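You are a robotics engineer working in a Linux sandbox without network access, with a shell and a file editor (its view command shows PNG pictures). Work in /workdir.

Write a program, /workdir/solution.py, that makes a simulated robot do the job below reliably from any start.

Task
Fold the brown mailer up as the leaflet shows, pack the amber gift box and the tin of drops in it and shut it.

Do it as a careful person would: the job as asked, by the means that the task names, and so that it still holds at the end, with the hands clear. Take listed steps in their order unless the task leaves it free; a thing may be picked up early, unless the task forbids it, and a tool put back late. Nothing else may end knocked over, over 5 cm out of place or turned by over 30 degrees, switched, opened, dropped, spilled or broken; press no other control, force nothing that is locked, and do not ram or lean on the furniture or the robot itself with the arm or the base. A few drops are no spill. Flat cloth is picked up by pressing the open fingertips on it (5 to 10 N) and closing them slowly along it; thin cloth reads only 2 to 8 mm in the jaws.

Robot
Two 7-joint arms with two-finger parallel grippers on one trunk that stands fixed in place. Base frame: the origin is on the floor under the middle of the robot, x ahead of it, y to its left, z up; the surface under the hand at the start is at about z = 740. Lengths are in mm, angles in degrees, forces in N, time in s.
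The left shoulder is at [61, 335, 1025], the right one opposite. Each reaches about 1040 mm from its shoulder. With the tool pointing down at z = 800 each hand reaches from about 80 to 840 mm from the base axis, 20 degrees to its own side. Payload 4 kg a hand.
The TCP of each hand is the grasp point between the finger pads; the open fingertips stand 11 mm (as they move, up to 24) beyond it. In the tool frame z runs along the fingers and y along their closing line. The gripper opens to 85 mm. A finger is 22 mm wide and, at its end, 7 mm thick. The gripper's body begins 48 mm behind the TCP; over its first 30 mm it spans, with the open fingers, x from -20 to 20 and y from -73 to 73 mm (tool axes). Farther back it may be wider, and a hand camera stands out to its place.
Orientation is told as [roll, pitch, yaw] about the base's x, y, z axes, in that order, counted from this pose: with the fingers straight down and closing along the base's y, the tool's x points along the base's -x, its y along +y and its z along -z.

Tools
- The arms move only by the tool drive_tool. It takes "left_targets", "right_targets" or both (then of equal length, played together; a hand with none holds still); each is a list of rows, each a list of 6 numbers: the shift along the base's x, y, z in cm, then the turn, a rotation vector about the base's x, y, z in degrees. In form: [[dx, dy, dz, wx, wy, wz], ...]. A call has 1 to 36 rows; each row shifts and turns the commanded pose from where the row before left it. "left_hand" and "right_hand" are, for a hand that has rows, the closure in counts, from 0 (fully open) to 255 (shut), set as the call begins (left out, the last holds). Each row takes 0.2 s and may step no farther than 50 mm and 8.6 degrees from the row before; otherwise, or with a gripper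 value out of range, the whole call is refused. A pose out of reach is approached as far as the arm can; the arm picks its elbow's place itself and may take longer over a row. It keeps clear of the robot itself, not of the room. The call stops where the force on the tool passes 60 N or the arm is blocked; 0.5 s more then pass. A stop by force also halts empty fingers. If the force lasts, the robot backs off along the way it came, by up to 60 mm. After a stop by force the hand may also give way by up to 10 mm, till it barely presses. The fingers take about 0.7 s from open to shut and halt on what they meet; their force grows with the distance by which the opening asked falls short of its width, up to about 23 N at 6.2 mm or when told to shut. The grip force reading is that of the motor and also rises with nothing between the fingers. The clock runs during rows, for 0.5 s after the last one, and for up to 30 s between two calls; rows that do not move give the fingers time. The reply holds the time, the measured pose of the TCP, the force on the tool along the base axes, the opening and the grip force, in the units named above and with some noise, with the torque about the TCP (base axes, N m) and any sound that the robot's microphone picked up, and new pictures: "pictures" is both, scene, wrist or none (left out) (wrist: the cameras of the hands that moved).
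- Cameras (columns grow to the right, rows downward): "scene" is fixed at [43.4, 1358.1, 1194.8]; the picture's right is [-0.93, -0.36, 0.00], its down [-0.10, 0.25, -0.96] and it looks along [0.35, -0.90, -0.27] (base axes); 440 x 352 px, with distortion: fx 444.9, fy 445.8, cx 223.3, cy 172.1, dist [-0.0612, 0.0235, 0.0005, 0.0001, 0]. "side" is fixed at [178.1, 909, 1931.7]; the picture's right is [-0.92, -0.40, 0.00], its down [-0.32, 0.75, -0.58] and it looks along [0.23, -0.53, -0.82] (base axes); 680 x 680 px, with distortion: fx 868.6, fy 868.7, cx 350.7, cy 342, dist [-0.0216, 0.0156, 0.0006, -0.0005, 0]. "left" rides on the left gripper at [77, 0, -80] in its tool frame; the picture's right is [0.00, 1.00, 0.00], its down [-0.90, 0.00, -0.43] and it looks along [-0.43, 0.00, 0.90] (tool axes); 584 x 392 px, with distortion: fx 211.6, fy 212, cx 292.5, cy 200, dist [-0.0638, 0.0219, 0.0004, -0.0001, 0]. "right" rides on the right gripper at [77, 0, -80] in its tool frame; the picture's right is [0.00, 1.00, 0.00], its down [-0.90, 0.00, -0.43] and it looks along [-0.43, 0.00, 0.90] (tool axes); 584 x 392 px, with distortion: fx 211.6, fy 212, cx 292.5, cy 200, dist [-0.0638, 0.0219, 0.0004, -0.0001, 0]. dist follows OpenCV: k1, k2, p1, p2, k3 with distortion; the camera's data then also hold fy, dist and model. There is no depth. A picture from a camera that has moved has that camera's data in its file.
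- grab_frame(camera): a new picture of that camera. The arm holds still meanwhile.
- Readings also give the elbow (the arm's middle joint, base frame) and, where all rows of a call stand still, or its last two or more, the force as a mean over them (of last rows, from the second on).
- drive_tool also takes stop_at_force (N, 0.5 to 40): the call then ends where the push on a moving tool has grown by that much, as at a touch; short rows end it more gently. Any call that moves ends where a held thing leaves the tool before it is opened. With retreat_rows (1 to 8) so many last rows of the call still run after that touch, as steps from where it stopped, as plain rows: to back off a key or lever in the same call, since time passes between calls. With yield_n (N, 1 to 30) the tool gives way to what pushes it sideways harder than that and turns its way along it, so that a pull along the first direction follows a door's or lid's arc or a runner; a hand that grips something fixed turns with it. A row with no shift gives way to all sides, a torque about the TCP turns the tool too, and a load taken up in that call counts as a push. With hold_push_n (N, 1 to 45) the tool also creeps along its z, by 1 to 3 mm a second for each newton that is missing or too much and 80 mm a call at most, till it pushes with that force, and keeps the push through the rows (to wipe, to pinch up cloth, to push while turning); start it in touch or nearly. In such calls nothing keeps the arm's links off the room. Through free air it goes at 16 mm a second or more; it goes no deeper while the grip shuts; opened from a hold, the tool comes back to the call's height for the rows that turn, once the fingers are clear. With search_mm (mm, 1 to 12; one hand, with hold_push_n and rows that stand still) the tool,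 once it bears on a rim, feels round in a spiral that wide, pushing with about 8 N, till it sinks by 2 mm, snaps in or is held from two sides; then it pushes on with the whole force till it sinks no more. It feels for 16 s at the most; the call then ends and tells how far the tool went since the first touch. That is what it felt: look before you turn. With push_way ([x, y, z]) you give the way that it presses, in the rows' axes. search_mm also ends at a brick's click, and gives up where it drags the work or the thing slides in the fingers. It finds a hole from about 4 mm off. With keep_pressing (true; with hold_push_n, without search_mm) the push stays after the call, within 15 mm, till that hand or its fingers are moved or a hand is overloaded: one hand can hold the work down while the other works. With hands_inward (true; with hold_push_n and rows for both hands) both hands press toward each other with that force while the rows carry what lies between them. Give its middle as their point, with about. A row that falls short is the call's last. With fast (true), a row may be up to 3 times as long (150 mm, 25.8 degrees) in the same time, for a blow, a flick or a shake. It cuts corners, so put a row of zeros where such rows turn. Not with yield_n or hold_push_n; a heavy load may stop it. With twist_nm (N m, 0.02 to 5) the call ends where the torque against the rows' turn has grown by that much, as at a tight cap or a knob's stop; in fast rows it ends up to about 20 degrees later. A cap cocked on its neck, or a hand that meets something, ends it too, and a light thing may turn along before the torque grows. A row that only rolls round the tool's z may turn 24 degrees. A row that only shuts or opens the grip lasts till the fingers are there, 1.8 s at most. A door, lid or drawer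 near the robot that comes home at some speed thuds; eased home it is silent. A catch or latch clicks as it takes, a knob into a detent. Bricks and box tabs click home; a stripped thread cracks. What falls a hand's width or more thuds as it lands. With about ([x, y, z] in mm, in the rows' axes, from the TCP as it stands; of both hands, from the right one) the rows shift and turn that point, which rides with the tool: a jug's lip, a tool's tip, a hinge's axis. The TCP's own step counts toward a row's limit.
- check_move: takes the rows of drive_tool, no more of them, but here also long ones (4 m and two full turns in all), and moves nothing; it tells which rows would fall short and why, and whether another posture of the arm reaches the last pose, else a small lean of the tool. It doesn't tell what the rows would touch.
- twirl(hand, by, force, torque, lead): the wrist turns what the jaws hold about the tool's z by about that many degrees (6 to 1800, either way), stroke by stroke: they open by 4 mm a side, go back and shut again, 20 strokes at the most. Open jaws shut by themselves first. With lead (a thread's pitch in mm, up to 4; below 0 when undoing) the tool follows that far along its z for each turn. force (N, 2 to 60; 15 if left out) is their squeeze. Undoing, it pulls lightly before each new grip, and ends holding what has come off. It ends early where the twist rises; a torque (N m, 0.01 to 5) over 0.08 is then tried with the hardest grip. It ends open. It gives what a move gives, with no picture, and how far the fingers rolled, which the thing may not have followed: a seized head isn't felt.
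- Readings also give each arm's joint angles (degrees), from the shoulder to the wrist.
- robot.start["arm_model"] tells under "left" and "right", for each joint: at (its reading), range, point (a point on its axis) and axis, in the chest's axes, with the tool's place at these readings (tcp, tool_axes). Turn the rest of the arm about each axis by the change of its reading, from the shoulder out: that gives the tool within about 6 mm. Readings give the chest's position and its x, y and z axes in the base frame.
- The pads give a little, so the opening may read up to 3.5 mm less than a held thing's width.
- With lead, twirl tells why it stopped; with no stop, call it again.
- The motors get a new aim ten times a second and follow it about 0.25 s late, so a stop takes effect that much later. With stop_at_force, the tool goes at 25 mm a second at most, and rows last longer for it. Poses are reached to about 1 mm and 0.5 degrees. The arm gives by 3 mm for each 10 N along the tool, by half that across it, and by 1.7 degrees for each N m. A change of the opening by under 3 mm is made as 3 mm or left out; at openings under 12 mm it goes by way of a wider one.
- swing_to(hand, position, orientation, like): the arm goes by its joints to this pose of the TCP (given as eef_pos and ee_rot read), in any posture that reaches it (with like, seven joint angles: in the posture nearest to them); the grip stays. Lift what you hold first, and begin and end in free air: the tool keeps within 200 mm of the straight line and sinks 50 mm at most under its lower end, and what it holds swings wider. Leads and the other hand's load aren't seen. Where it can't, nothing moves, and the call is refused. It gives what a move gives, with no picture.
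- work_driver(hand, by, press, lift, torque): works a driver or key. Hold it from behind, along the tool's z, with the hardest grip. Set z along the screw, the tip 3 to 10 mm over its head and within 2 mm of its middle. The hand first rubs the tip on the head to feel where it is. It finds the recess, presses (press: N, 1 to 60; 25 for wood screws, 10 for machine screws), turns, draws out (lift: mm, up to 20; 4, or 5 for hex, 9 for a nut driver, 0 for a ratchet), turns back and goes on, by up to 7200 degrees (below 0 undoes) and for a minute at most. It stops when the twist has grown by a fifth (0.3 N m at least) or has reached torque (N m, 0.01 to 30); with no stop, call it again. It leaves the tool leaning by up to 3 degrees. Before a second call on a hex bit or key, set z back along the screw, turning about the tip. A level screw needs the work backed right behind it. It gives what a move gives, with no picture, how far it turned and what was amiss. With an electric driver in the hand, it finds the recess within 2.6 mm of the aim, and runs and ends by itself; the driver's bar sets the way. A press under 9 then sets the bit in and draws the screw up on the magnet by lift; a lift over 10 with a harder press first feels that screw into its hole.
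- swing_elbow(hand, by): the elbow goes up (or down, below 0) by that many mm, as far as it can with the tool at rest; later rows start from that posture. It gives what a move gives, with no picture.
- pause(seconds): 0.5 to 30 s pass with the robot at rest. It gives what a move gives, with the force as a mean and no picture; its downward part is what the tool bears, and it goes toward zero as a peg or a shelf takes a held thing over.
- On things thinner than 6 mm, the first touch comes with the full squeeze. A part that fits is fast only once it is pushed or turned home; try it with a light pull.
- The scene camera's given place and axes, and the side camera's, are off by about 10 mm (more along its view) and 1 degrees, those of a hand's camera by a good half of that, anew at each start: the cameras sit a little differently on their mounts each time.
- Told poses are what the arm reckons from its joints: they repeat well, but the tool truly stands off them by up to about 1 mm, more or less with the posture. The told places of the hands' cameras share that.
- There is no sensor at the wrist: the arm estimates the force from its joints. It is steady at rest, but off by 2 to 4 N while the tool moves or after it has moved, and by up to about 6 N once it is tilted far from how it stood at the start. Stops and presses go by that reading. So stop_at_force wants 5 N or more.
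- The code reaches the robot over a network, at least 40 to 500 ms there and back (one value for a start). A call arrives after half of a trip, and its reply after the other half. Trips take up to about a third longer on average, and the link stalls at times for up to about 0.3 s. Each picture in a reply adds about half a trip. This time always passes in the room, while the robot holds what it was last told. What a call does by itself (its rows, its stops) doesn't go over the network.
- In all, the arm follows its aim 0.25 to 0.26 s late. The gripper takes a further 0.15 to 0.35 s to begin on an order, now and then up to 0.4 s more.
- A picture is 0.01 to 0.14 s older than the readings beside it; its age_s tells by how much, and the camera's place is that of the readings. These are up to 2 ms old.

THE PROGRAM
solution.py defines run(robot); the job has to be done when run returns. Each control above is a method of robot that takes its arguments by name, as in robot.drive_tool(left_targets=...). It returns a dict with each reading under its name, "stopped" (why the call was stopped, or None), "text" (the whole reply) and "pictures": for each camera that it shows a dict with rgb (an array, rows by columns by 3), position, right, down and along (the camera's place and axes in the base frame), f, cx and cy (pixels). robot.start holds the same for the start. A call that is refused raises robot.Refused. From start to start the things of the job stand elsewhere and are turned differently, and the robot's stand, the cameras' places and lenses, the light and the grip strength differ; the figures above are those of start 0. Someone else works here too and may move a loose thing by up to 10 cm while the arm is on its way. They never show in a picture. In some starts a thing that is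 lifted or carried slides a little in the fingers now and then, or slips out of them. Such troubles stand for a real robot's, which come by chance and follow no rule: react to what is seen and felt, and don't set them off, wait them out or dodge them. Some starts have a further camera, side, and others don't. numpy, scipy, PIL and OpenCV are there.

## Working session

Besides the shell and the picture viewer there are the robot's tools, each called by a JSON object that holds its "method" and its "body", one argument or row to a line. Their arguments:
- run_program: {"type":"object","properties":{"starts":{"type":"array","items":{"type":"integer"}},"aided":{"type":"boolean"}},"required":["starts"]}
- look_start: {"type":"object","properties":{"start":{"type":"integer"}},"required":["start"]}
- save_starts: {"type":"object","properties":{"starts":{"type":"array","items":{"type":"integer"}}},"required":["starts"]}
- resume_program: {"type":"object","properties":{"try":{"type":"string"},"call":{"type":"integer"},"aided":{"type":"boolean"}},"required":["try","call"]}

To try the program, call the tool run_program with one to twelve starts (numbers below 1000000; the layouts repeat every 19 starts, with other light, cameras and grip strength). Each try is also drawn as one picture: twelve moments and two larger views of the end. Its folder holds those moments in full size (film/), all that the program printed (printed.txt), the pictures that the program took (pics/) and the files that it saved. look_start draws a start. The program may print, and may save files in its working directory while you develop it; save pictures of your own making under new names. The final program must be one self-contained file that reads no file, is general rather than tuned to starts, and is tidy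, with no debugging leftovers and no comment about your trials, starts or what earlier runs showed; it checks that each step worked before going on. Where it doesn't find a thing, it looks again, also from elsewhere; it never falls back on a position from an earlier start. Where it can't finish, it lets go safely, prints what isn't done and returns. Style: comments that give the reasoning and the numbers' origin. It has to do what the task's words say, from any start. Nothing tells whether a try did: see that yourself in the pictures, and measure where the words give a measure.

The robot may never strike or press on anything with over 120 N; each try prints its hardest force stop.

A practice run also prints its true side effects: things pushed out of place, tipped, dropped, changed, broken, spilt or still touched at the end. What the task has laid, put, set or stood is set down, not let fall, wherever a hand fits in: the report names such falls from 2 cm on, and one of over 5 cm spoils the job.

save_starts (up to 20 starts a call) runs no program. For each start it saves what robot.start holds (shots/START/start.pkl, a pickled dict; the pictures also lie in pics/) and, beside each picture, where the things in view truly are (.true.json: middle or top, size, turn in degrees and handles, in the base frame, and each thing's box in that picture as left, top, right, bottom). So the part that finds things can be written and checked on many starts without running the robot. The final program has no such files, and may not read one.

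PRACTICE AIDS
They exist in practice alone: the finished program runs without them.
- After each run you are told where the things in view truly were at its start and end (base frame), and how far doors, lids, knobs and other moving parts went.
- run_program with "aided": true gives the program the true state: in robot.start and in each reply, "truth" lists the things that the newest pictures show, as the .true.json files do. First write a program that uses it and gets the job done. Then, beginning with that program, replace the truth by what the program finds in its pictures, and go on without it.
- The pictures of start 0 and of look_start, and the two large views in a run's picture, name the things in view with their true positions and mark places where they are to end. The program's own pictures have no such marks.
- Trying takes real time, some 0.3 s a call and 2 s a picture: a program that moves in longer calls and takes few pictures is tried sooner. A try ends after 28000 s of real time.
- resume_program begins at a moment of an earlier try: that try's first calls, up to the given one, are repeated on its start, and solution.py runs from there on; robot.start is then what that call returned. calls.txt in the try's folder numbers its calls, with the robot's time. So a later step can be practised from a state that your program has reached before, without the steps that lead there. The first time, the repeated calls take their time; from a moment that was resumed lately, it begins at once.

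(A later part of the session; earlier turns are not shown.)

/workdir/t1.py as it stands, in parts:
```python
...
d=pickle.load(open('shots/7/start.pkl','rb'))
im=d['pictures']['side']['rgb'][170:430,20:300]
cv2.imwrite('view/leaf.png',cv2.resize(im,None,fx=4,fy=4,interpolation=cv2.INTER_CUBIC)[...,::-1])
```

View /workdir/view/a.png

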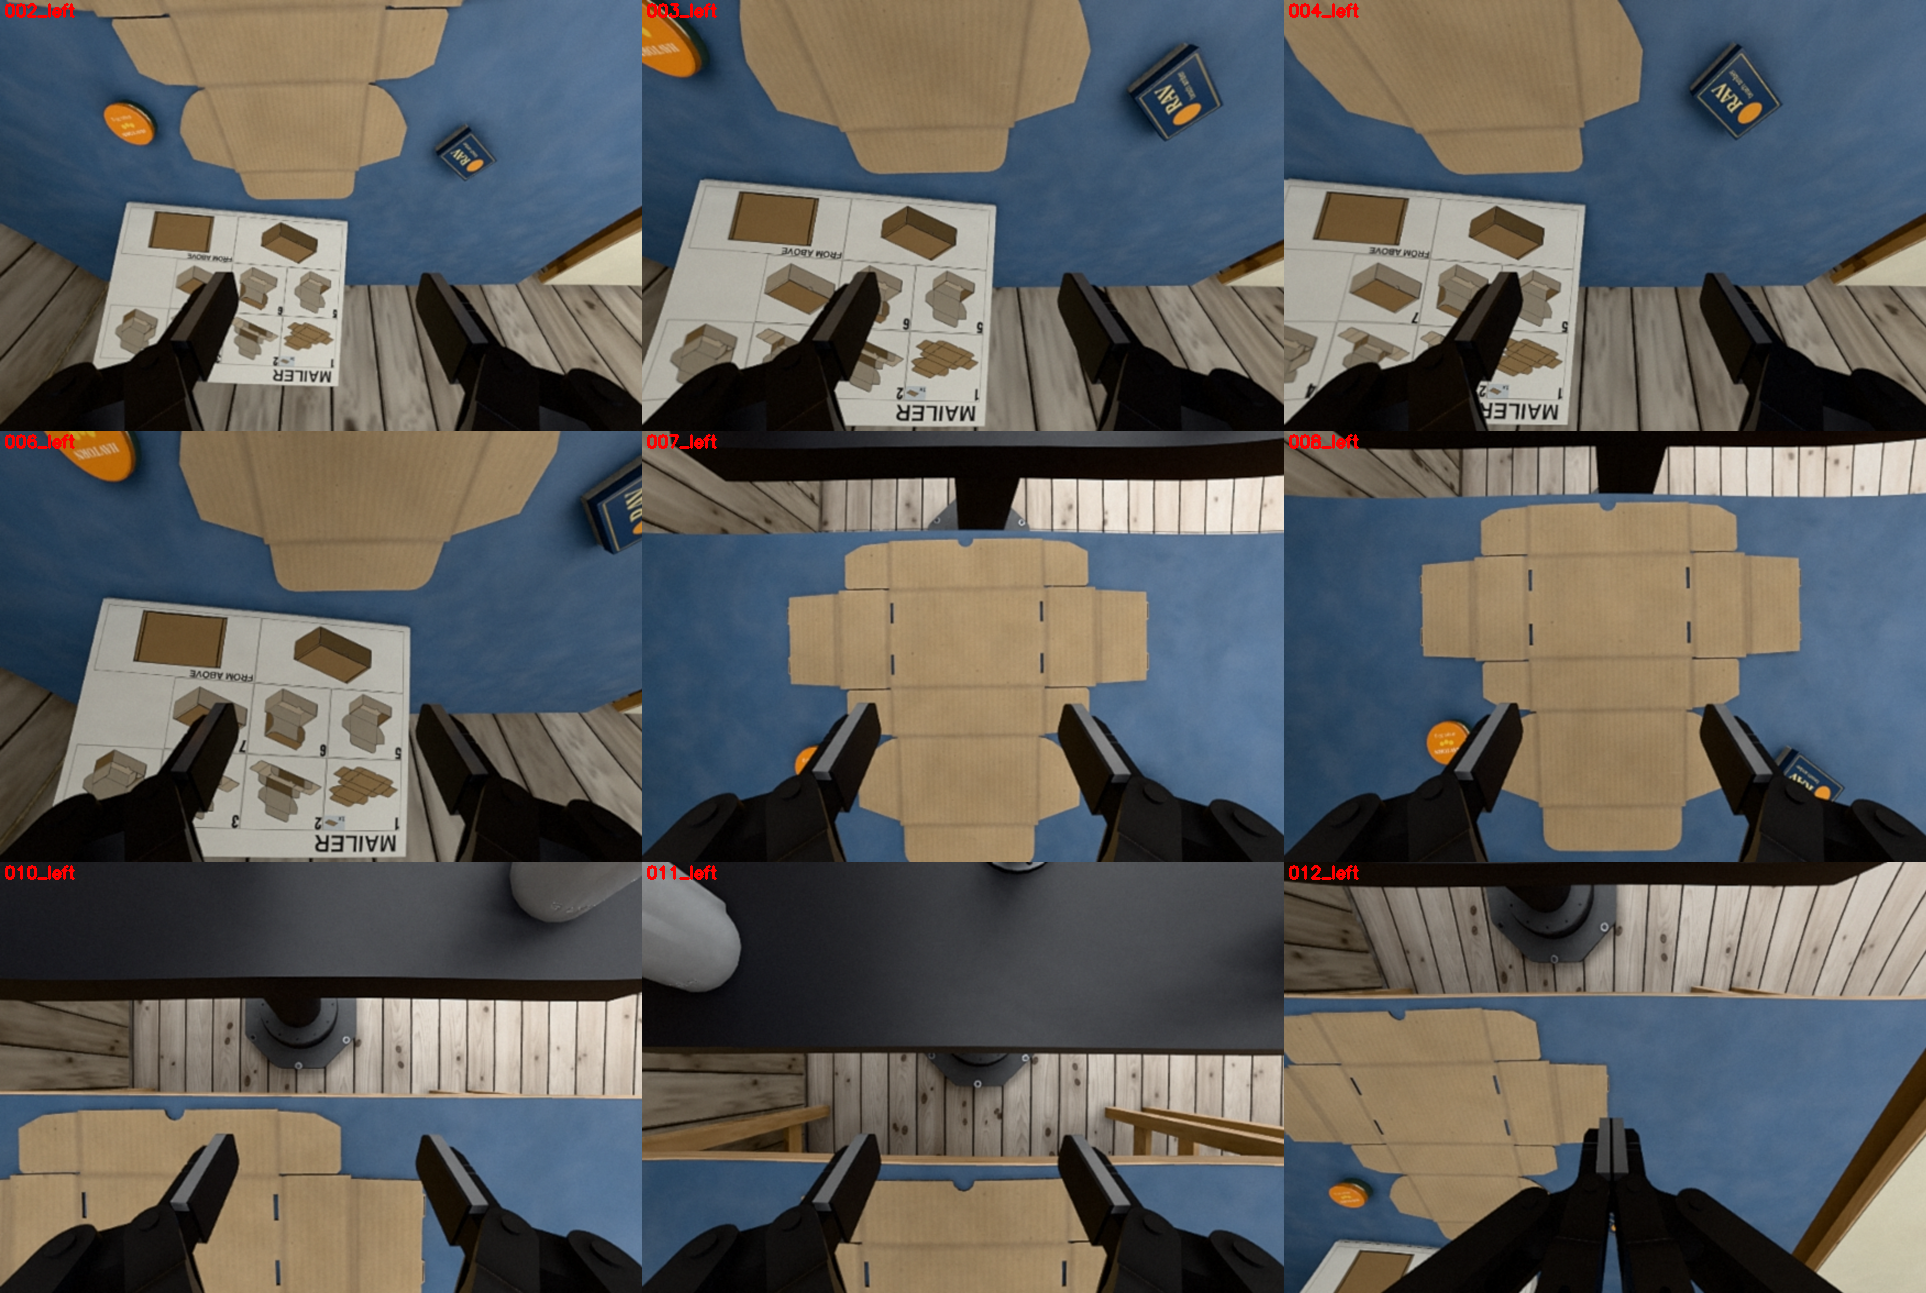

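```bash
cd /workdir; cat > camlib.py <<'E'
import numpy as np,cv2,json
def load(base):
    c=json.load(open(base+'.json')); c={k:(np.array(v,float) if isinstance(v,list) else v) for k,v in c.items()}
    c['rgb']=cv2.imread(base+'.png')[...,::-1].copy(); return c
def project(c,P):
    d=np.asarray(P,float)-c['position']; z=d@c['along']; x=d@c['right']/z; y=d@c['down']/z
    k1,k2,p1,p2,k3=c['dist']; r2=x*x+y*y; f=1+k1*r2+k2*r2*r2+k3*r2**3
    xd=x*f+2*p1*x*y+p2*(r2+2*x*x); yd=y*f+p1*(r2+2*y*y)+2*p2*x*y
    return np.stack([c['f']*xd+c['cx'],c['fy']*yd+c['cy']],-1)
E
cat > t2.py <<'E'
from camlib import *
c=load('runs/002_start5/pics/008_left')
a=np.radians(-89); R=np.array([[np.cos(a),-np.sin(a),0],[np.sin(a),np.cos(a),0],[0,0,1]])
s=2.5
u,v=np.meshgrid(np.arange(-280,280,1/s),np.arange(350,-160,-1/s))
P=np.stack([u,v,0*u],-1)@R.T+[431,-50,743]
m=project(c,P).astype(np.float32)
im=cv2.remap(c['rgb'],m[...,0],m[...,1],cv2.INTER_CUBIC)
for x in range(-250,251,50): cv2.line(im,(int((x+280)*s),0),(int((x+280)*s),im.shape[0]),(255,255,255),1); cv2.putText(im,str(x),(int((x+280)*s),12),0,.5,(255,255,0))
for y in range(-150,351,50): cv2.line(im,(0,int((350-y)*s)),(im.shape[1],int((350-y)*s)),(255,255,255),1); cv2.putText(im,str(y),(0,int((350-y)*s)),0,.5,(255,255,0))
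cv2.imwrite('view/ortho.png',im[...,::-1])
im=cv2.imread('runs/002_start5/pics/006_left.png')[140:392,30:390][::-1,::-1]
cv2.imwrite('view/leaf.png',cv2.resize(im,None,fx=4,fy=4,interpolation=cv2.INTER_CUBIC))
E
python3 t2.py
```

```text
(no output)
```

View /workdir/view/ortho.png

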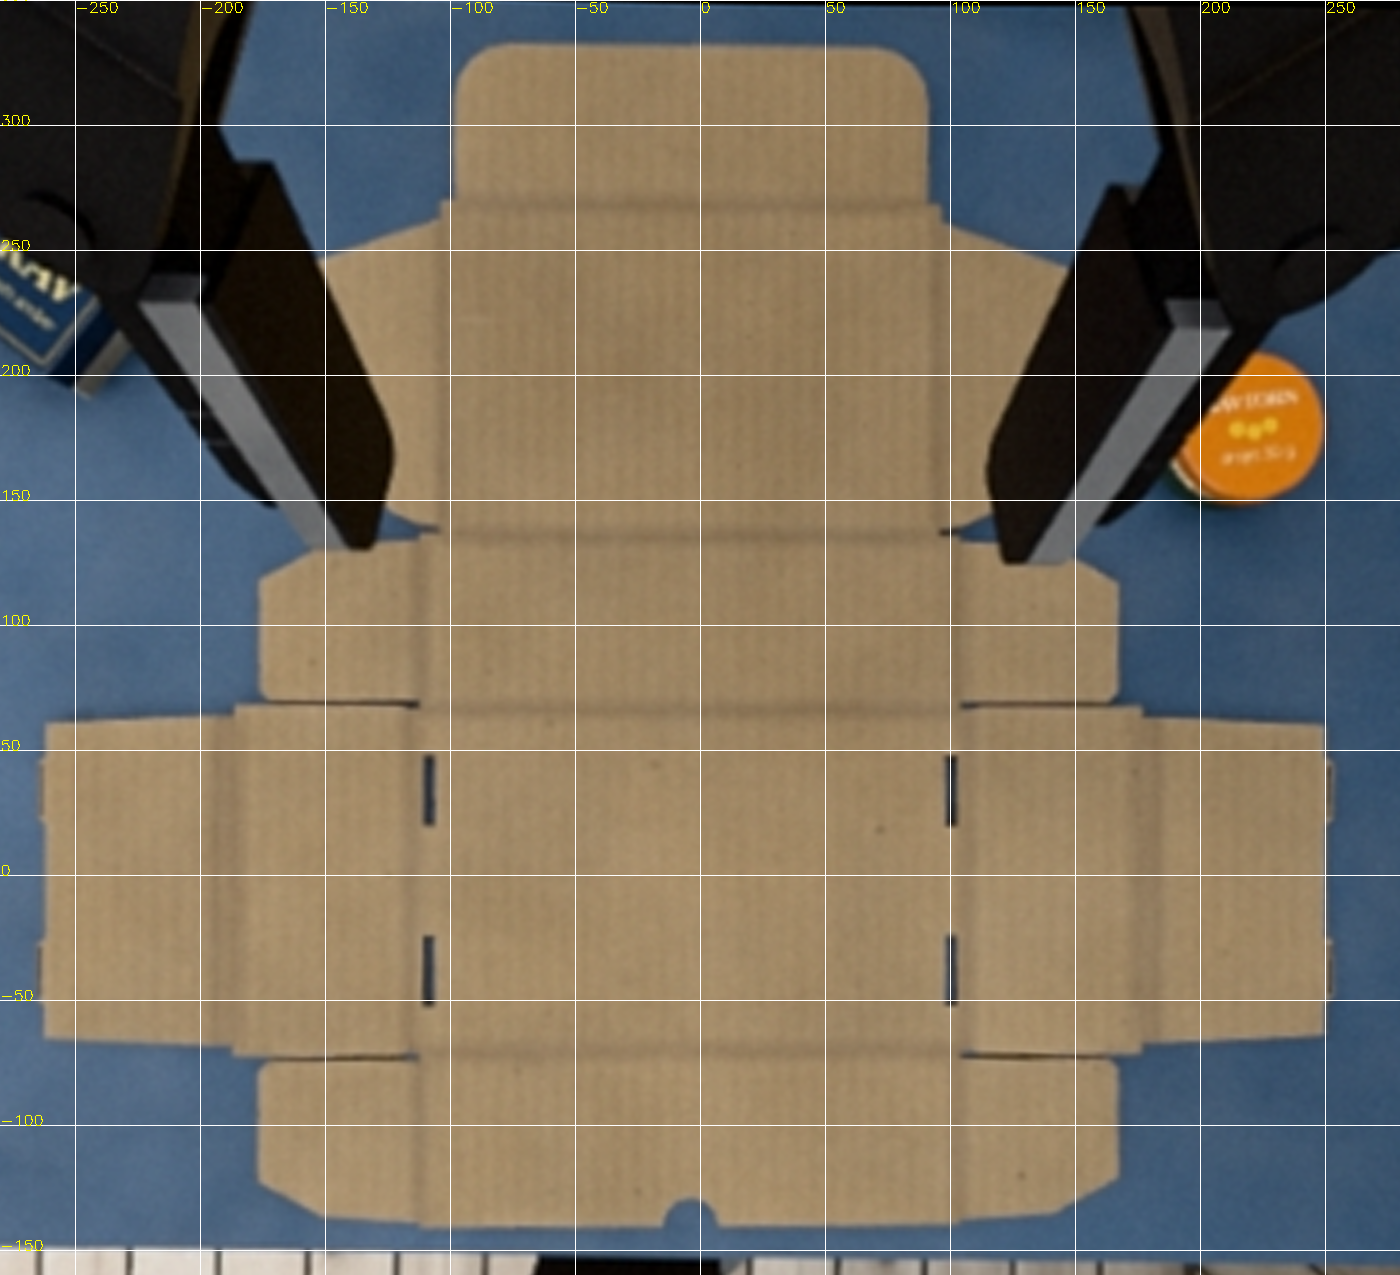

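View /workdir/view/leaf.png

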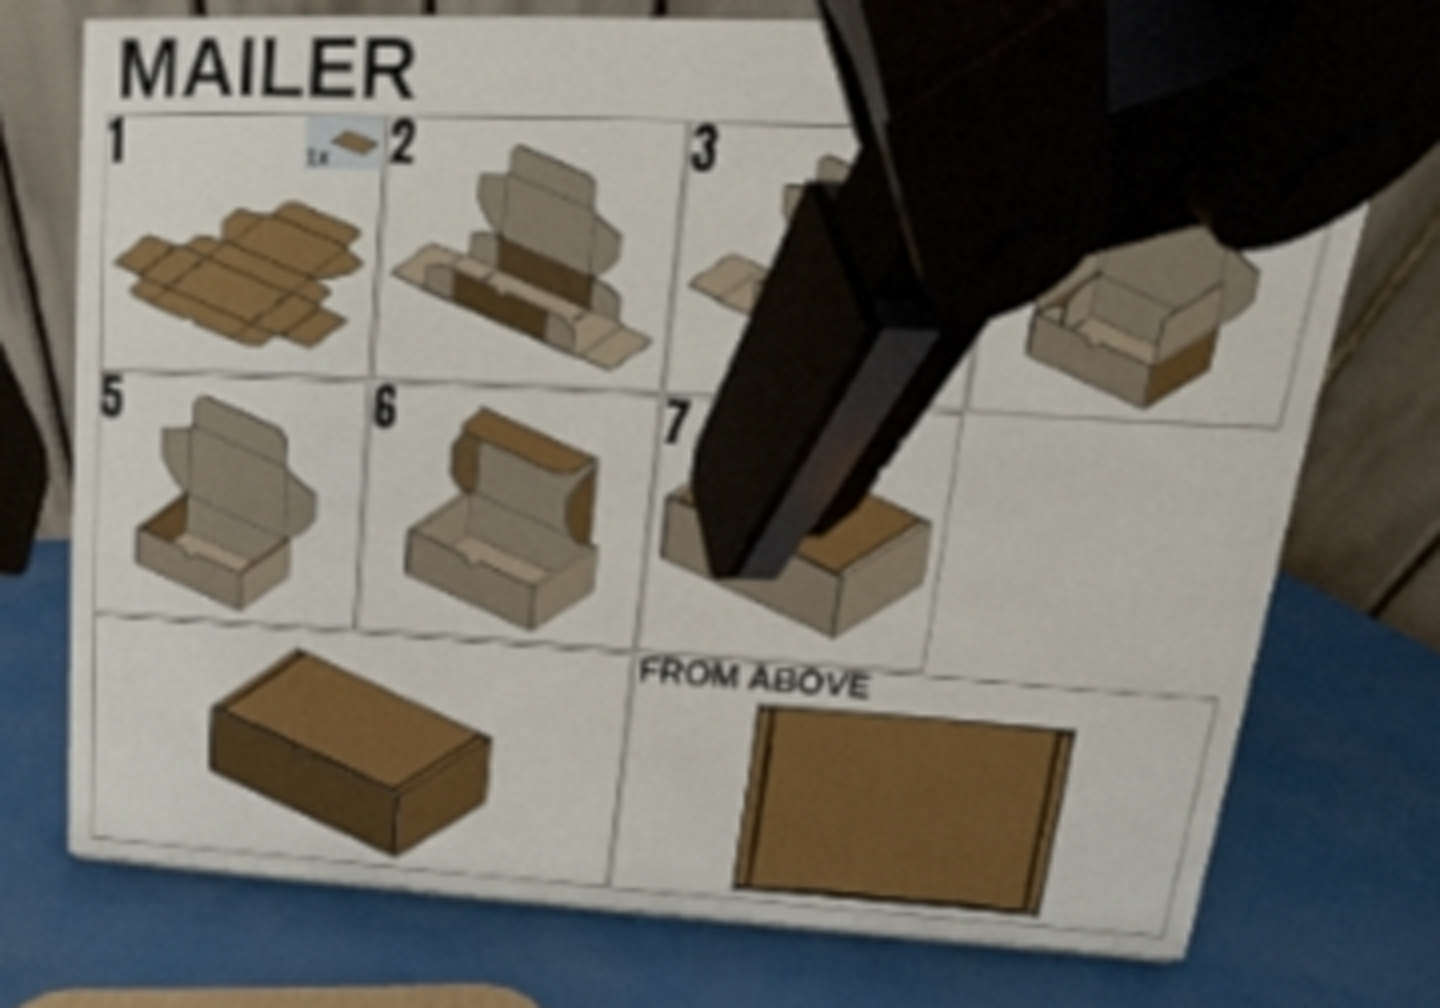

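```bash
cd /workdir; cat > t3.py <<'E'
from camlib import *
import pickle
ims=[]
s=0.3
for st in range(19):
    d=pickle.load(open(f'shots/{st}/start.pkl','rb'))
    y,x=np.meshgrid(np.arange(750,-750,-1/s),np.arange(1200,0,-1/s))
    P=np.stack([x,y,0*x+740],-1)
    out=np.zeros(x.shape+(3,),np.uint8)
    for cam in('scene','side','left','right'):
        c=d['pictures'][cam]
        m=project(c,P).astype(np.float32); z=(P-c['position'])@c['along']
        im=cv2.remap(c['rgb'],m[...,0],m[...,1],cv2.INTER_LINEAR)
        ok=(z>0)&(m[...,0]>0)&(m[...,1]>0)&(m[...,0]<c['rgb'].shape[1]-1)&(m[...,1]<c['rgb'].shape[0]-1)
        if cam in('left','right'): ok&=(im.max(-1)>50)&(m[...,1]<330)&(np.abs((P-c['position'])@c['right']/z)<1.5)
        out[ok]=im[ok]
    for X in range(200,1200,200): cv2.line(out,(0,int((1200-X)*s)),(out.shape[1],int((1200-X)*s)),(255,255,255),1)
    for Y in range(-600,700,200): cv2.line(out,(int((750-Y)*s),0),(int((750-Y)*s),out.shape[0]),(255,255,255) if Y else (255,0,0),1)
    cv2.putText(out,str(st),(5,25),0,0.9,(255,0,0),2); ims.append(out)
ims.append(ims[0]*0)
cv2.imwrite('view/maps.png',np.vstack([np.hstack(ims[i:i+4]) for i in range(0,20,4)])[...,::-1])
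E
python3 t3.py
```

```text
(no output)
```

View /workdir/view/maps.png

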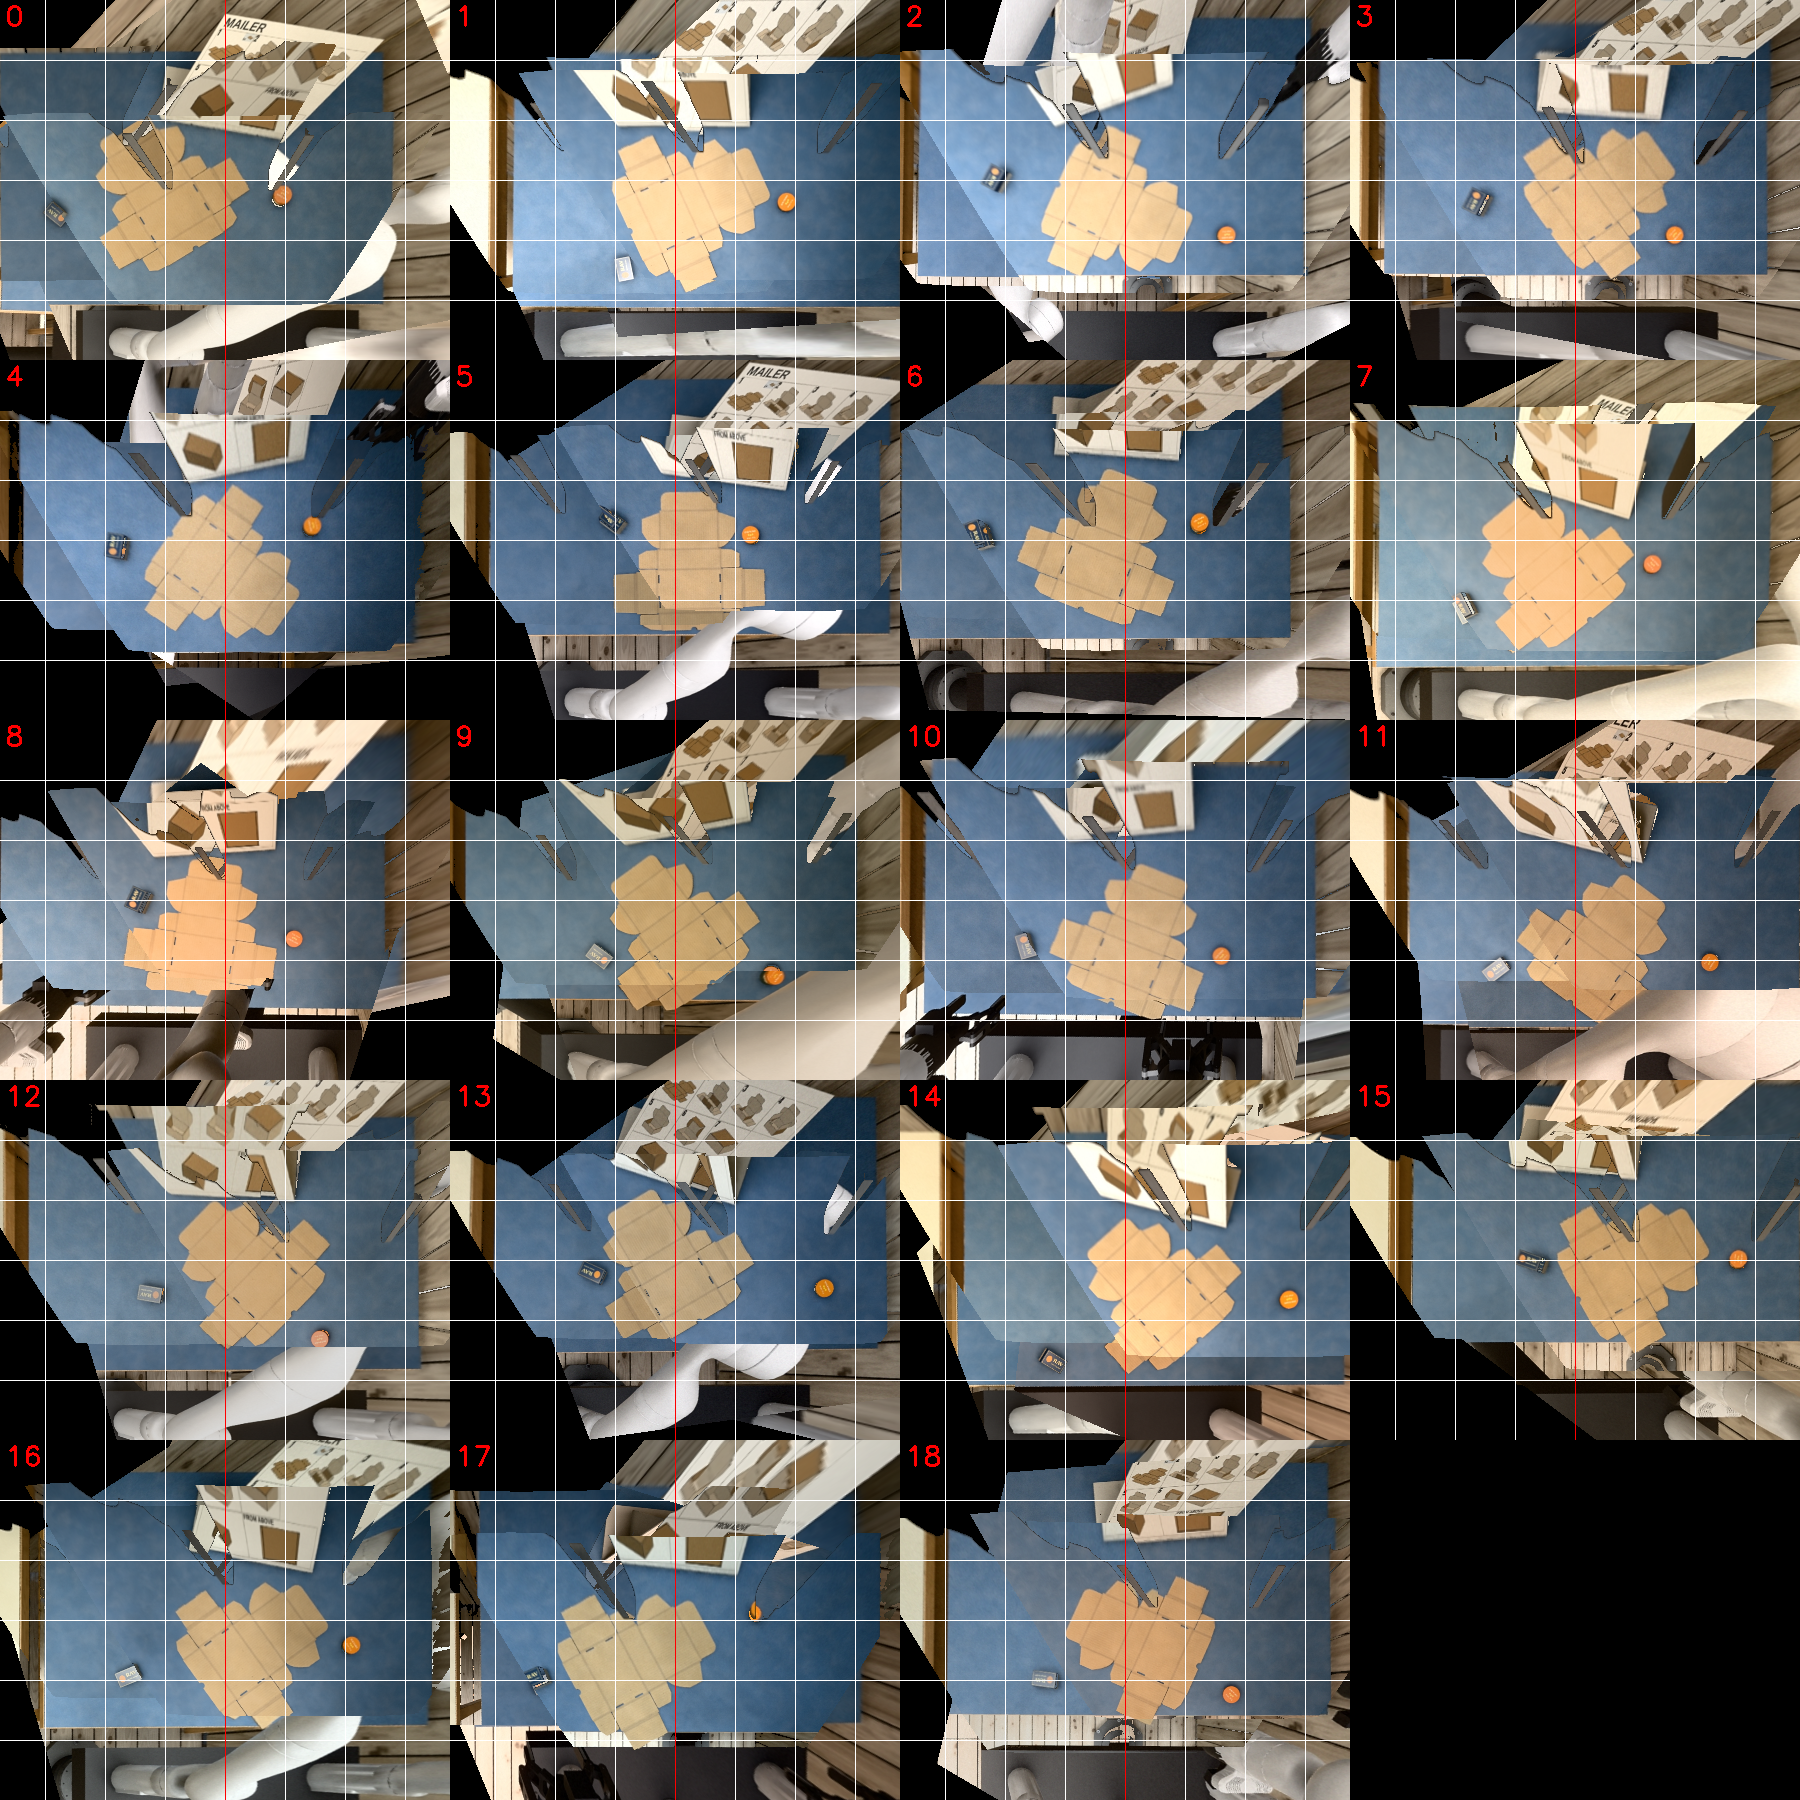

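```bash
cd /workdir; cat > lib0.py <<'E'
import numpy as np, cv2, json, time
from scipy.spatial.transform import Rotation as Rot
R0=np.diag([-1.,1.,-1.])
def rpy(r,p,y): return Rot.from_euler('xyz',[r,p,y],degrees=True).as_matrix()@R0
def rot(ax,a): return Rot.from_rotvec(np.array(ax,float)*a,degrees=True).as_matrix()
def V(*a): return np.array(a,float)
SHORT={'front wall':'F','back wall':'B','lid':'lid','tuck flap':'tuck','left front ear':'LFe','right front ear':'RFe','left back ear':'LBe','right back ear':'RBe','left outer wall':'Lo','left wall top':'Lt','left inner wall':'Li','right outer wall':'Ro','right wall top':'Rt','right inner wall':'Ri','left lid wing':'Lw','right lid wing':'Rw'}
class Bot:
    def __init__(s,robot):
        s.r=robot; s.last=robot.start
        s.cmd={h:s.pose(h) for h in('left','right')}
    def pose(s,h): return np.array(s.last[h+'_eef_pos'],float), rpy(*s.last[h+'_ee_rot'])
    def rows(s,h,way,step=40,turn=8):
        p,R=s.cmd[h]; out=[]
        for q,Q in way:
            q=np.array(q,float); w=Rot.from_matrix(Q@R.T).as_rotvec(degrees=True)
            n=max(1,int(np.ceil(max(np.linalg.norm(q-p)/step,np.linalg.norm(w)/turn))))
            out+=[[float(x) for x in list((q-p)/n/10)+list(w/n)]]*n; p,R=q,Q
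        s.cmd[h]=(p,R); return out
    def go(s,left=None,right=None,step=40,turn=8,lh=None,rh=None,**k):
        rows={h:s.rows(h,w,step,turn) for h,w in(('left',left),('right',right)) if w is not None}
        n=max(len(r) for r in rows.values())
        for h in rows: rows[h]=rows[h]+[[0.]*6]*(n-len(rows[h]))
        for i in range(0,n,36):
            a={h+'_targets':r[i:i+36] for h,r in rows.items()}
            if lh is not None: a['left_hand']=lh
            if rh is not None: a['right_hand']=rh
            s.last=s.r.drive_tool(**a,**k)
            if s.last['stopped']:
                print('   STOP',s.last['stopped'])
                for h in rows: s.cmd[h]=s.pose(h)
                break
        return s.last
    def rel(s,h,d,**k):
        p,R=s.cmd[h]; return s.go(**{h:[(p+np.array(d,float),R)]},**k)
    def show(s,tag):
        t={x['name']:x for x in s.last.get('truth',[])}
        m=t.get('brown mailer',{})
        a=' '.join('%s=%g'%(v,t['brown mailer '+k]['now']) for k,v in SHORT.items() if 'brown mailer '+k in t and abs(t['brown mailer '+k]['now'])>0.5)
        L=s.last
        print(tag,'t=%.0f'%L['time_s'],'|',m.get('centre'),m.get('yaw'),m.get('tilt'),a,'| L',L['left_eef_pos'],L['left_contact_force'],L['left_grip_width'],'R',L['right_eef_pos'],L['right_contact_force'],L['right_grip_width'])
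E
cat lib0.py > solution.py; cat >> solution.py <<'E'
def run(robot):
    b=Bot(robot)
    a=np.radians(-88.9); M=rot([0,0,1],-88.9); c=V(431,-50,740)
    W=lambda u,v,z: c+M@V(u,v,z)
    Rr=rpy(30,0,1); Rl=rpy(0,0,1)
    tcp=lambda tip,R,l=24: tip-R[:,2]*l
    b.go(left=[(tcp(W(-275,0,30),Rl),Rl)],right=[(tcp(W(60,0,30),Rr),Rr)],lh=255,rh=255,pictures='both'); b.show('above')
    b.rel('right',[0,0,-35],stop_at_force=10); b.show('press'); print(b.last['text'][:300])
    b.rel('left',[0,0,-35],stop_at_force=6); b.show('table')
    b.rel('left',[0,0,1.5]); b.show('up')
    b.rel('left',M@V(25,0,0),stop_at_force=6,step=3,pictures='both'); b.show('edge')
    p0=b.cmd['left'][0].copy(); L=143
    def arc(th,ins=0): th=np.radians(th); return (p0+M@V((L-ins)*(1-np.cos(th))+ins,0,(L-ins)*np.sin(th)),Rl)
    b.go(left=[arc(t,0.5) for t in (1,2,3,4)]); b.show('arc4')
    b.go(left=[arc(t,0.5) for t in (6,8,10,12)],pictures='both'); b.show('arc12')
    b.go(left=[arc(t,1) for t in (15,18,21,24)]); b.show('arc24')
    b.go(left=[arc(t,1) for t in (28,32,36,40)],pictures='both'); b.show('arc40')
E
```

```text
(no output)
```

{"method": "run_program", "body": {
  "starts": [5],
  "aided": true
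}}

```text
start 5: the program ran to its end; ended at 16 s after 9 calls; force stops 0; side effects: gift mailer is still touched; picture: runs/003_start5/film.png
truly, at the start (base frame, mm): brown mailer middle [431.0, -50.0, 741.0], turned -89.0 degrees; amber gift box middle [655.0, 203.0, 751.0], turned -127.0 degrees; brown mailer inside top [435.0, -50.0, 743.0], turned -89.0 degrees; tin of drops middle [607.0, -255.0, 750.0], turned -81.0 degrees; brown mailer left inner wall middle [427.0, 167.0, 741.0], turned to 0.0 degrees (shut 90.0, open 0.0); brown mailer right back ear middle [533.0, -183.0, 741.0], turned to 0.0 degrees (shut 90.0, open 0.0); brown mailer right inner wall middle [435.0, -266.0, 741.0], turned to 0.0 degrees (shut 90.0, open 0.0); brown mailer left wall top middle [427.0, 130.0, 741.0], turned to 0.0 degrees (shut 90.0, open 0.0); brown mailer left back ear middle [527.0, 87.0, 741.0], turned to 0.0 degrees (shut 90.0, open 0.0); brown mailer right wall top middle [434.0, -230.0, 741.0], turned to 0.0 degrees (shut 90.0, open 0.0); brown mailer left outer wall middle [428.0, 93.0, 741.0], turned to 0.0 degrees (shut 90.0, open 0.0); brown mailer right lid wing middle [634.0, -168.0, 741.0], turned to 0.0 degrees (shut 90.0, open 0.0); brown mailer right outer wall middle [434.0, -192.0, 741.0], turned to 0.0 degrees (shut 90.0, open 0.0); brown mailer left lid wing middle [629.0, 77.0, 741.0], turned to 0.0 degrees (shut 90.0, open 0.0); brown mailer left front ear middle [329.0, 83.0, 741.0], turned to -0.0 degrees (shut 90.0, open 0.0); brown mailer right front ear middle [334.0, -187.0, 741.0], turned to -0.0 degrees (shut 90.0, open 0.0)
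truly, at the end (base frame, mm): brown mailer middle [431.0, -55.0, 741.0], turned -89.0 degrees; amber gift box middle [655.0, 203.0, 751.0], turned -127.0 degrees; brown mailer inside top [435.0, -54.0, 743.0], turned -89.0 degrees; tin of drops middle [607.0, -255.0, 750.0], turned -81.0 degrees; brown mailer right outer wall middle [435.0, -197.0, 741.0], turned to -0.0 degrees (shut 90.0, open 0.0); brown mailer left inner wall middle [426.0, 162.0, 743.0], turned to -0.0 degrees (shut 90.0, open 0.0); brown mailer right wall top middle [436.0, -234.0, 741.0], turned to 0.0 degrees (shut 90.0, open 0.0); brown mailer left wall top middle [427.0, 125.0, 742.0], turned to 0.0 degrees (shut 90.0, open 0.0); brown mailer right back ear middle [534.0, -187.0, 742.0], turned to 0.0 degrees (shut 90.0, open 0.0); brown mailer right front ear middle [335.0, -192.0, 742.0], turned to 0.0 degrees (shut 90.0, open 0.0); brown mailer back wall middle [532.0, -52.0, 741.0], turned to -0.0 degrees (shut 90.0, open 0.0); brown mailer front wall middle [331.0, -57.0, 742.0], turned to 0.0 degrees (shut 90.0, open 0.0); brown mailer left outer wall middle [428.0, 88.0, 742.0], turned to 0.5 degrees (shut 90.0, open 0.0); brown mailer right inner wall middle [436.0, -271.0, 742.0], turned to -0.0 degrees (shut 90.0, open 0.0); brown mailer left front ear middle [329.0, 78.0, 742.0], turned to 0.0 degrees (shut 90.0, open 0.0); brown mailer left back ear middle [527.0, 83.0, 742.0], turned to 0.0 degrees (shut 90.0, open 0.0)
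truly, parts that move: brown mailer left inner wall turns from 90 (shut) to 0 (open) degrees: 0 at the start, 0 to 0 on the way, -0 at the end; brown mailer right back ear turns from 90 (shut) to 0 (open) degrees: 0 at the start, 0 to 0 on the way, 0 at the end; brown mailer right inner wall turns from 90 (shut) to 0 (open) degrees: 0 at the start, 0 to 0 on the way, -0 at the end; brown mailer left wall top turns from 90 (shut) to 0 (open) degrees: 0 at the start, 0 to 0 on the way, 0 at the end; brown mailer left back ear turns from 90 (shut) to 0 (open) degrees: 0 at the start, 0 to 0 on the way, 0 at the end; brown mailer right wall top turns from 90 (shut) to 0 (open) degrees: 0 at the start, 0 to 0 on the way, 0 at the end; brown mailer left outer wall turns from 90 (shut) to 0 (open) degrees: 0 at the start, 0 to 0.5 on the way, 0.5 at the end; brown mailer right lid wing turns from 90 (shut) to 0 (open) degrees: 0 at the start, 0 to 0 on the way, 0 at the end
above t=3 | [431.0, -50.0, 741.0] -89.0 0  | L [425.5, 224.6, 794.3] [0.3, -0.1, 0.2] 0.0 R [433.0, -122.4, 791.0] [0.4, 0.5, -1.7] 0.0
   STOP stopped in row 1 (right hand): the force on the tool changed by as much as was asked; the commanded pose now lies on the row's line, as far along as the tool got
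press t=5 | [431.0, -50.0, 741.0] -89.0 0  | L [425.4, 224.6, 794.3] [0.5, -0.2, 1.0] 0.0 R [433.5, -122.3, 765.5] [1.3, -1.0, 2.2] 0.0
time_s: 5.2
left_eef_pos: [425.4, 224.6, 794.3]
left_ee_rot: [-0.2, 0.1, 1.0]
left_contact_force: [0.5, -0.2, 1.0]
left_ft_torque: [0.2, 0.01, 0.04]
left_grip_width: 0.0
left_grip_force: 11.8
left_joint angles: [-3.0, 36.1, -26.3, 117.4, 28.4, 32.7, 135.9]
left_elbow: [304.7, 349.0, 1366.0]
right_ee
   STOP stopped in row 1 (left hand): the force on the tool changed by as much as was asked; the commanded pose now lies on the row's line, as far along as the tool got
table t=7 | [431.0, -50.0, 741.0] -89.0 0  | L [424.6, 225.1, 764.0] [-0.1, -1.1, 2.6] 0.0 R [433.5, -122.3, 765.8] [1.6, -0.4, 0.3] 0.0
up t=8 | [431.0, -50.0, 741.0] -89.0 0  | L [425.0, 225.1, 765.0] [0.1, 0.1, 0.7] 0.0 R [433.5, -122.3, 765.8] [1.5, -0.3, 0.2] 0.0
edge t=10 | [431.0, -54.0, 741.0] -89.0 0  | L [425.7, 199.2, 765.6] [-0.9, 1.6, 1.0] 0.0 R [433.6, -122.4, 765.8] [1.8, -0.4, 0.8] 0.0
arc4 t=12 | [431.0, -55.0, 742.0] -89.0 0  | L [426.5, 198.4, 775.9] [-1.2, 0.3, 0.6] 0.0 R [433.5, -122.3, 765.8] [1.6, -0.1, 0.8] 0.0
arc12 t=13 | [431.0, -55.0, 741.0] -89.0 0  | L [426.7, 195.9, 795.5] [-0.5, 0.5, -1.2] 0.0 R [433.5, -122.3, 765.8] [1.4, -0.1, 0.9] 0.0
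arc24 t=15 | [431.0, -55.0, 741.0] -89.0 0  | L [426.8, 186.1, 824.1] [-0.3, 0.2, 0.7] 0.0 R [433.5, -122.3, 765.8] [1.6, 0.0, 0.8] 0.0
arc40 t=16 | [431.0, -55.0, 741.0] -89.0 0  | L [426.6, 165.5, 856.4] [0.5, 0.4, -0.8] 0.0 R [433.5, -122.3, 765.8] [1.5, 0.1, 0.6] 0.0
```

```bash
cd /workdir; cat lib0.py > solution.py; cat >> solution.py <<'E'
def run(robot):
    b=Bot(robot)
    a=np.radians(-88.9); M=rot([0,0,1],-88.9); c=V(431,-50,740)
    W=lambda u,v,z: c+M@V(u,v,z)
    Rr=rpy(30,0,1); Rl=rpy(0,0,1)
    tcp=lambda tip,R,l=24: tip-R[:,2]*l
    b.go(left=[(tcp(W(-275,0,30),Rl),Rl)],right=[(tcp(W(60,0,30),Rr),Rr)],lh=255,rh=255,pictures='both'); b.show('above')
    b.rel('right',[0,0,-23]); b.rel('right',[0,0,-8]); b.show('press')
    b.rel('left',[0,0,-29.5]); b.show('table')
    b.rel('left',M@V(19,0,0)); b.show('edge')
    for i in range(4): b.rel('left',M@V(1,0,0)); b.show('edge')
    p0=b.cmd['left'][0].copy(); L=143
    def arc(th,ins=0): th=np.radians(th); return (p0+M@V((L-ins)*(1-np.cos(th))+ins,0,(L-ins)*np.sin(th)),Rl)
    b.go(left=[arc(t,0) for t in (.5,1)]); b.show('arc1')
    b.go(left=[arc(t,0) for t in (2,3,4)]); b.show('arc4')
    b.go(left=[arc(t,0) for t in (6,8,10,12)],pictures='both'); b.show('arc12')
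    b.go(left=[arc(t,0) for t in (15,18,21,24)]); b.show('arc24')
    b.go(left=[arc(t,0) for t in (28,32,36,40)],pictures='both'); b.show('arc40')
E
```

```text
(no output)
```

{"method": "run_program", "body": {
  "starts": [5],
  "aided": true
}}

```text
start 5: the program ran to its end; ended at 17 s after 14 calls; force stops 0; side effects: gift mailer is still touched; picture: runs/004_start5/film.png
truly, at the start (base frame, mm): brown mailer middle [431.0, -50.0, 741.0], turned -89.0 degrees; amber gift box middle [655.0, 203.0, 751.0], turned -127.0 degrees; brown mailer inside top [435.0, -50.0, 743.0], turned -89.0 degrees; tin of drops middle [607.0, -255.0, 750.0], turned -81.0 degrees; brown mailer left inner wall middle [427.0, 167.0, 741.0], turned to 0.0 degrees (shut 90.0, open 0.0); brown mailer right back ear middle [533.0, -183.0, 741.0], turned to 0.0 degrees (shut 90.0, open 0.0); brown mailer right inner wall middle [435.0, -266.0, 741.0], turned to 0.0 degrees (shut 90.0, open 0.0); brown mailer left wall top middle [427.0, 130.0, 741.0], turned to 0.0 degrees (shut 90.0, open 0.0); brown mailer left back ear middle [527.0, 87.0, 741.0], turned to 0.0 degrees (shut 90.0, open 0.0); brown mailer right wall top middle [434.0, -230.0, 741.0], turned to 0.0 degrees (shut 90.0, open 0.0); brown mailer left outer wall middle [428.0, 93.0, 741.0], turned to 0.0 degrees (shut 90.0, open 0.0); brown mailer right lid wing middle [634.0, -168.0, 741.0], turned to 0.0 degrees (shut 90.0, open 0.0); brown mailer right outer wall middle [434.0, -192.0, 741.0], turned to 0.0 degrees (shut 90.0, open 0.0); brown mailer left lid wing middle [629.0, 77.0, 741.0], turned to 0.0 degrees (shut 90.0, open 0.0); brown mailer left front ear middle [329.0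, 83.0, 741.0], turned to -0.0 degrees (shut 90.0, open 0.0); brown mailer right front ear middle [334.0, -187.0, 741.0], turned to -0.0 degrees (shut 90.0, open 0.0)
truly, at the end (base frame, mm): brown mailer middle [431.0, -50.0, 741.0], turned -89.0 degrees; amber gift box middle [655.0, 203.0, 751.0], turned -127.0 degrees; brown mailer inside top [435.0, -50.0, 743.0], turned -89.0 degrees; tin of drops middle [607.0, -255.0, 750.0], turned -81.0 degrees; brown mailer right outer wall middle [434.0, -192.0, 742.0], turned to 0.0 degrees (shut 90.0, open 0.0); brown mailer right wall top middle [434.0, -230.0, 742.0], turned to -0.0 degrees (shut 90.0, open 0.0); brown mailer left inner wall middle [426.0, 167.0, 742.0], turned to -0.4 degrees (shut 90.0, open 0.0); brown mailer right back ear middle [533.0, -183.0, 742.0], turned to 0.0 degrees (shut 90.0, open 0.0); brown mailer right front ear middle [334.0, -187.0, 742.0], turned to 0.0 degrees (shut 90.0, open 0.0); brown mailer left wall top middle [427.0, 130.0, 742.0], turned to -0.3 degrees (shut 90.0, open 0.0); brown mailer back wall middle [531.0, -48.0, 742.0], turned to 0.0 degrees (shut 90.0, open 0.0); brown mailer front wall middle [331.0, -52.0, 742.0], turned to 0.0 degrees (shut 90.0, open 0.0); brown mailer left outer wall middle [428.0, 93.0, 742.0], turned to 0.4 degrees (shut 90.0, open 0.0); brown mailer right inner wall middle [435.0, -266.0, 742.0], turned to -0.0 degrees (shut 90.0, open 0.0); brown mailer left front ear middle [329.0, 83.0, 742.0], turned to 0.0 degrees (shut 90.0, open 0.0); brown mailer left back ear middle [527.0, 87.0, 742.0], turned to 0.0 degrees (shut 90.0, open 0.0)
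truly, parts that move: brown mailer left inner wall turns from 90 (shut) to 0 (open) degrees: 0 at the start, -0.4 to 5.4 on the way, -0.4 at the end; brown mailer right back ear turns from 90 (shut) to 0 (open) degrees: 0 at the start, 0 to 0 on the way, 0 at the end; brown mailer right inner wall turns from 90 (shut) to 0 (open) degrees: 0 at the start, 0 to 0 on the way, -0 at the end; brown mailer left wall top turns from 90 (shut) to 0 (open) degrees: 0 at the start, -0.3 to 5.8 on the way, -0.3 at the end; brown mailer left back ear turns from 90 (shut) to 0 (open) degrees: 0 at the start, 0 to 0 on the way, 0 at the end; brown mailer right wall top turns from 90 (shut) to 0 (open) degrees: 0 at the start, 0 to 0 on the way, -0 at the end; brown mailer left outer wall turns from 90 (shut) to 0 (open) degrees: 0 at the start, 0 to 6.8 on the way, 0.4 at the end; brown mailer right lid wing turns from 90 (shut) to 0 (open) degrees: 0 at the start, 0 to 0 on the way, 0 at the end
above t=3 | [431.0, -50.0, 741.0] -89.0 0  | L [425.5, 224.6, 794.3] [0.3, -0.1, 0.2] 0.0 R [433.0, -122.4, 791.0] [0.4, 0.5, -1.7] 0.0
press t=5 | [431.0, -50.0, 741.0] -89.0 0  | L [425.3, 224.7, 794.4] [0.2, -0.1, 0.0] 0.0 R [432.9, -122.0, 764.8] [-1.7, -1.2, 9.9] 0.0
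table t=6 | [431.0, -50.0, 741.0] -89.0 0  | L [425.0, 224.4, 764.2] [0.8, 1.4, 1.1] 0.0 R [432.9, -122.0, 764.7] [-1.3, -1.0, 10.4] 0.0
edge t=7 | [431.0, -50.0, 741.0] -89.0 0  | L [426.2, 205.7, 764.3] [0.3, 0.4, 1.1] 0.0 R [433.0, -122.0, 764.7] [-1.4, -1.3, 11.1] 0.0
edge t=8 | [431.0, -50.0, 741.0] -89.0 0  | L [425.9, 204.8, 764.4] [-0.5, 0.2, 0.9] 0.0 R [433.0, -122.0, 764.7] [-1.4, -1.1, 10.8] 0.0
edge t=8 | [431.0, -50.0, 741.0] -89.0 0  | L [426.0, 204.1, 764.5] [-0.7, 0.7, 0.7] 0.0 R [433.0, -122.0, 764.7] [-1.5, -1.3, 11.0] 0.0
edge t=9 | [431.0, -50.0, 741.0] -89.0 0  | L [426.0, 203.9, 764.5] [-1.0, 2.4, 0.5] 0.0 R [433.0, -122.0, 764.7] [-1.3, -1.4, 10.8] 0.0
edge t=10 | [431.0, -50.0, 741.0] -89.0 0  | L [426.0, 203.7, 764.6] [0.3, 4.2, 0.4] 0.0 R [433.0, -122.0, 764.7] [-1.2, -1.3, 10.8] 0.0
arc1 t=11 | [431.0, -50.0, 741.0] -89.0 0  | L [425.8, 203.7, 766.3] [2.0, 3.7, 1.1] 0.0 R [433.0, -122.0, 764.7] [-1.3, -1.4, 10.7] 0.0
arc4 t=12 | [431.0, -50.0, 741.0] -89.0 0 Lo=2.1 Lt=1.9 Li=1.7 | L [425.7, 203.2, 774.1] [-0.9, 3.1, 0.4] 0.0 R [433.0, -122.0, 764.7] [-1.2, -1.5, 10.9] 0.0
arc12 t=14 | [431.0, -50.0, 741.0] -89.0 0 Lo=6.8 Lt=5.8 Li=5.4 | L [425.7, 199.4, 794.5] [-0.6, 3.2, 0.3] 0.0 R [433.0, -122.0, 764.7] [-1.2, -1.5, 10.9] 0.0
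arc24 t=15 | [431.0, -50.0, 741.0] -89.0 0  | L [426.1, 188.7, 823.2] [0.6, 0.3, -0.6] 0.0 R [433.0, -122.1, 764.7] [-1.0, -1.2, 10.8] 0.0
arc40 t=17 | [431.0, -50.0, 741.0] -89.0 0  | L [426.3, 167.2, 856.8] [1.0, -0.5, -0.1] 0.0 R [433.0, -122.1, 764.7] [-1.1, -1.3, 10.8] 0.0
```

```bash
cd /workdir; cat lib0.py > solution.py; cat >> solution.py <<'E'
def run(robot):
    b=Bot(robot)
    Rl=rpy(-45,0,0); Rr=rpy(45,0,0)@rot([0,1,0],25.5)
    pl=V(500,60,900)
    cam=pl-Rl[:,2]*90-Rr@V(-.43,0,.9)*330
    b.go(right=[(cam-Rr@V(77,0,-80),Rr)],left=[(pl,Rl)])
    out=[]
    for a in (0,90,180):
        for h in (0,128,255):
            b.go(left=[(pl,Rl@rot([0,0,1],-a))],lh=h,turn=8)
            b.go(left=[b.cmd['left']]*4)
            r=robot.grab_frame(camera='right'); p=r['pictures']['right']
            print(a,h,b.last['left_grip_width'],b.last['left_joint angles'])
            out.append((a,h,b.pose('left'),p))
    import pickle; pickle.dump(out,open('grip.pkl','wb'))
    for h in (0,30,60,90,120,150,180,200,220,230,240,250):
        b.go(left=[b.cmd['left']]*5,lh=h); print(h,b.last['left_grip_width'])
E
```

```text
(no output)
```

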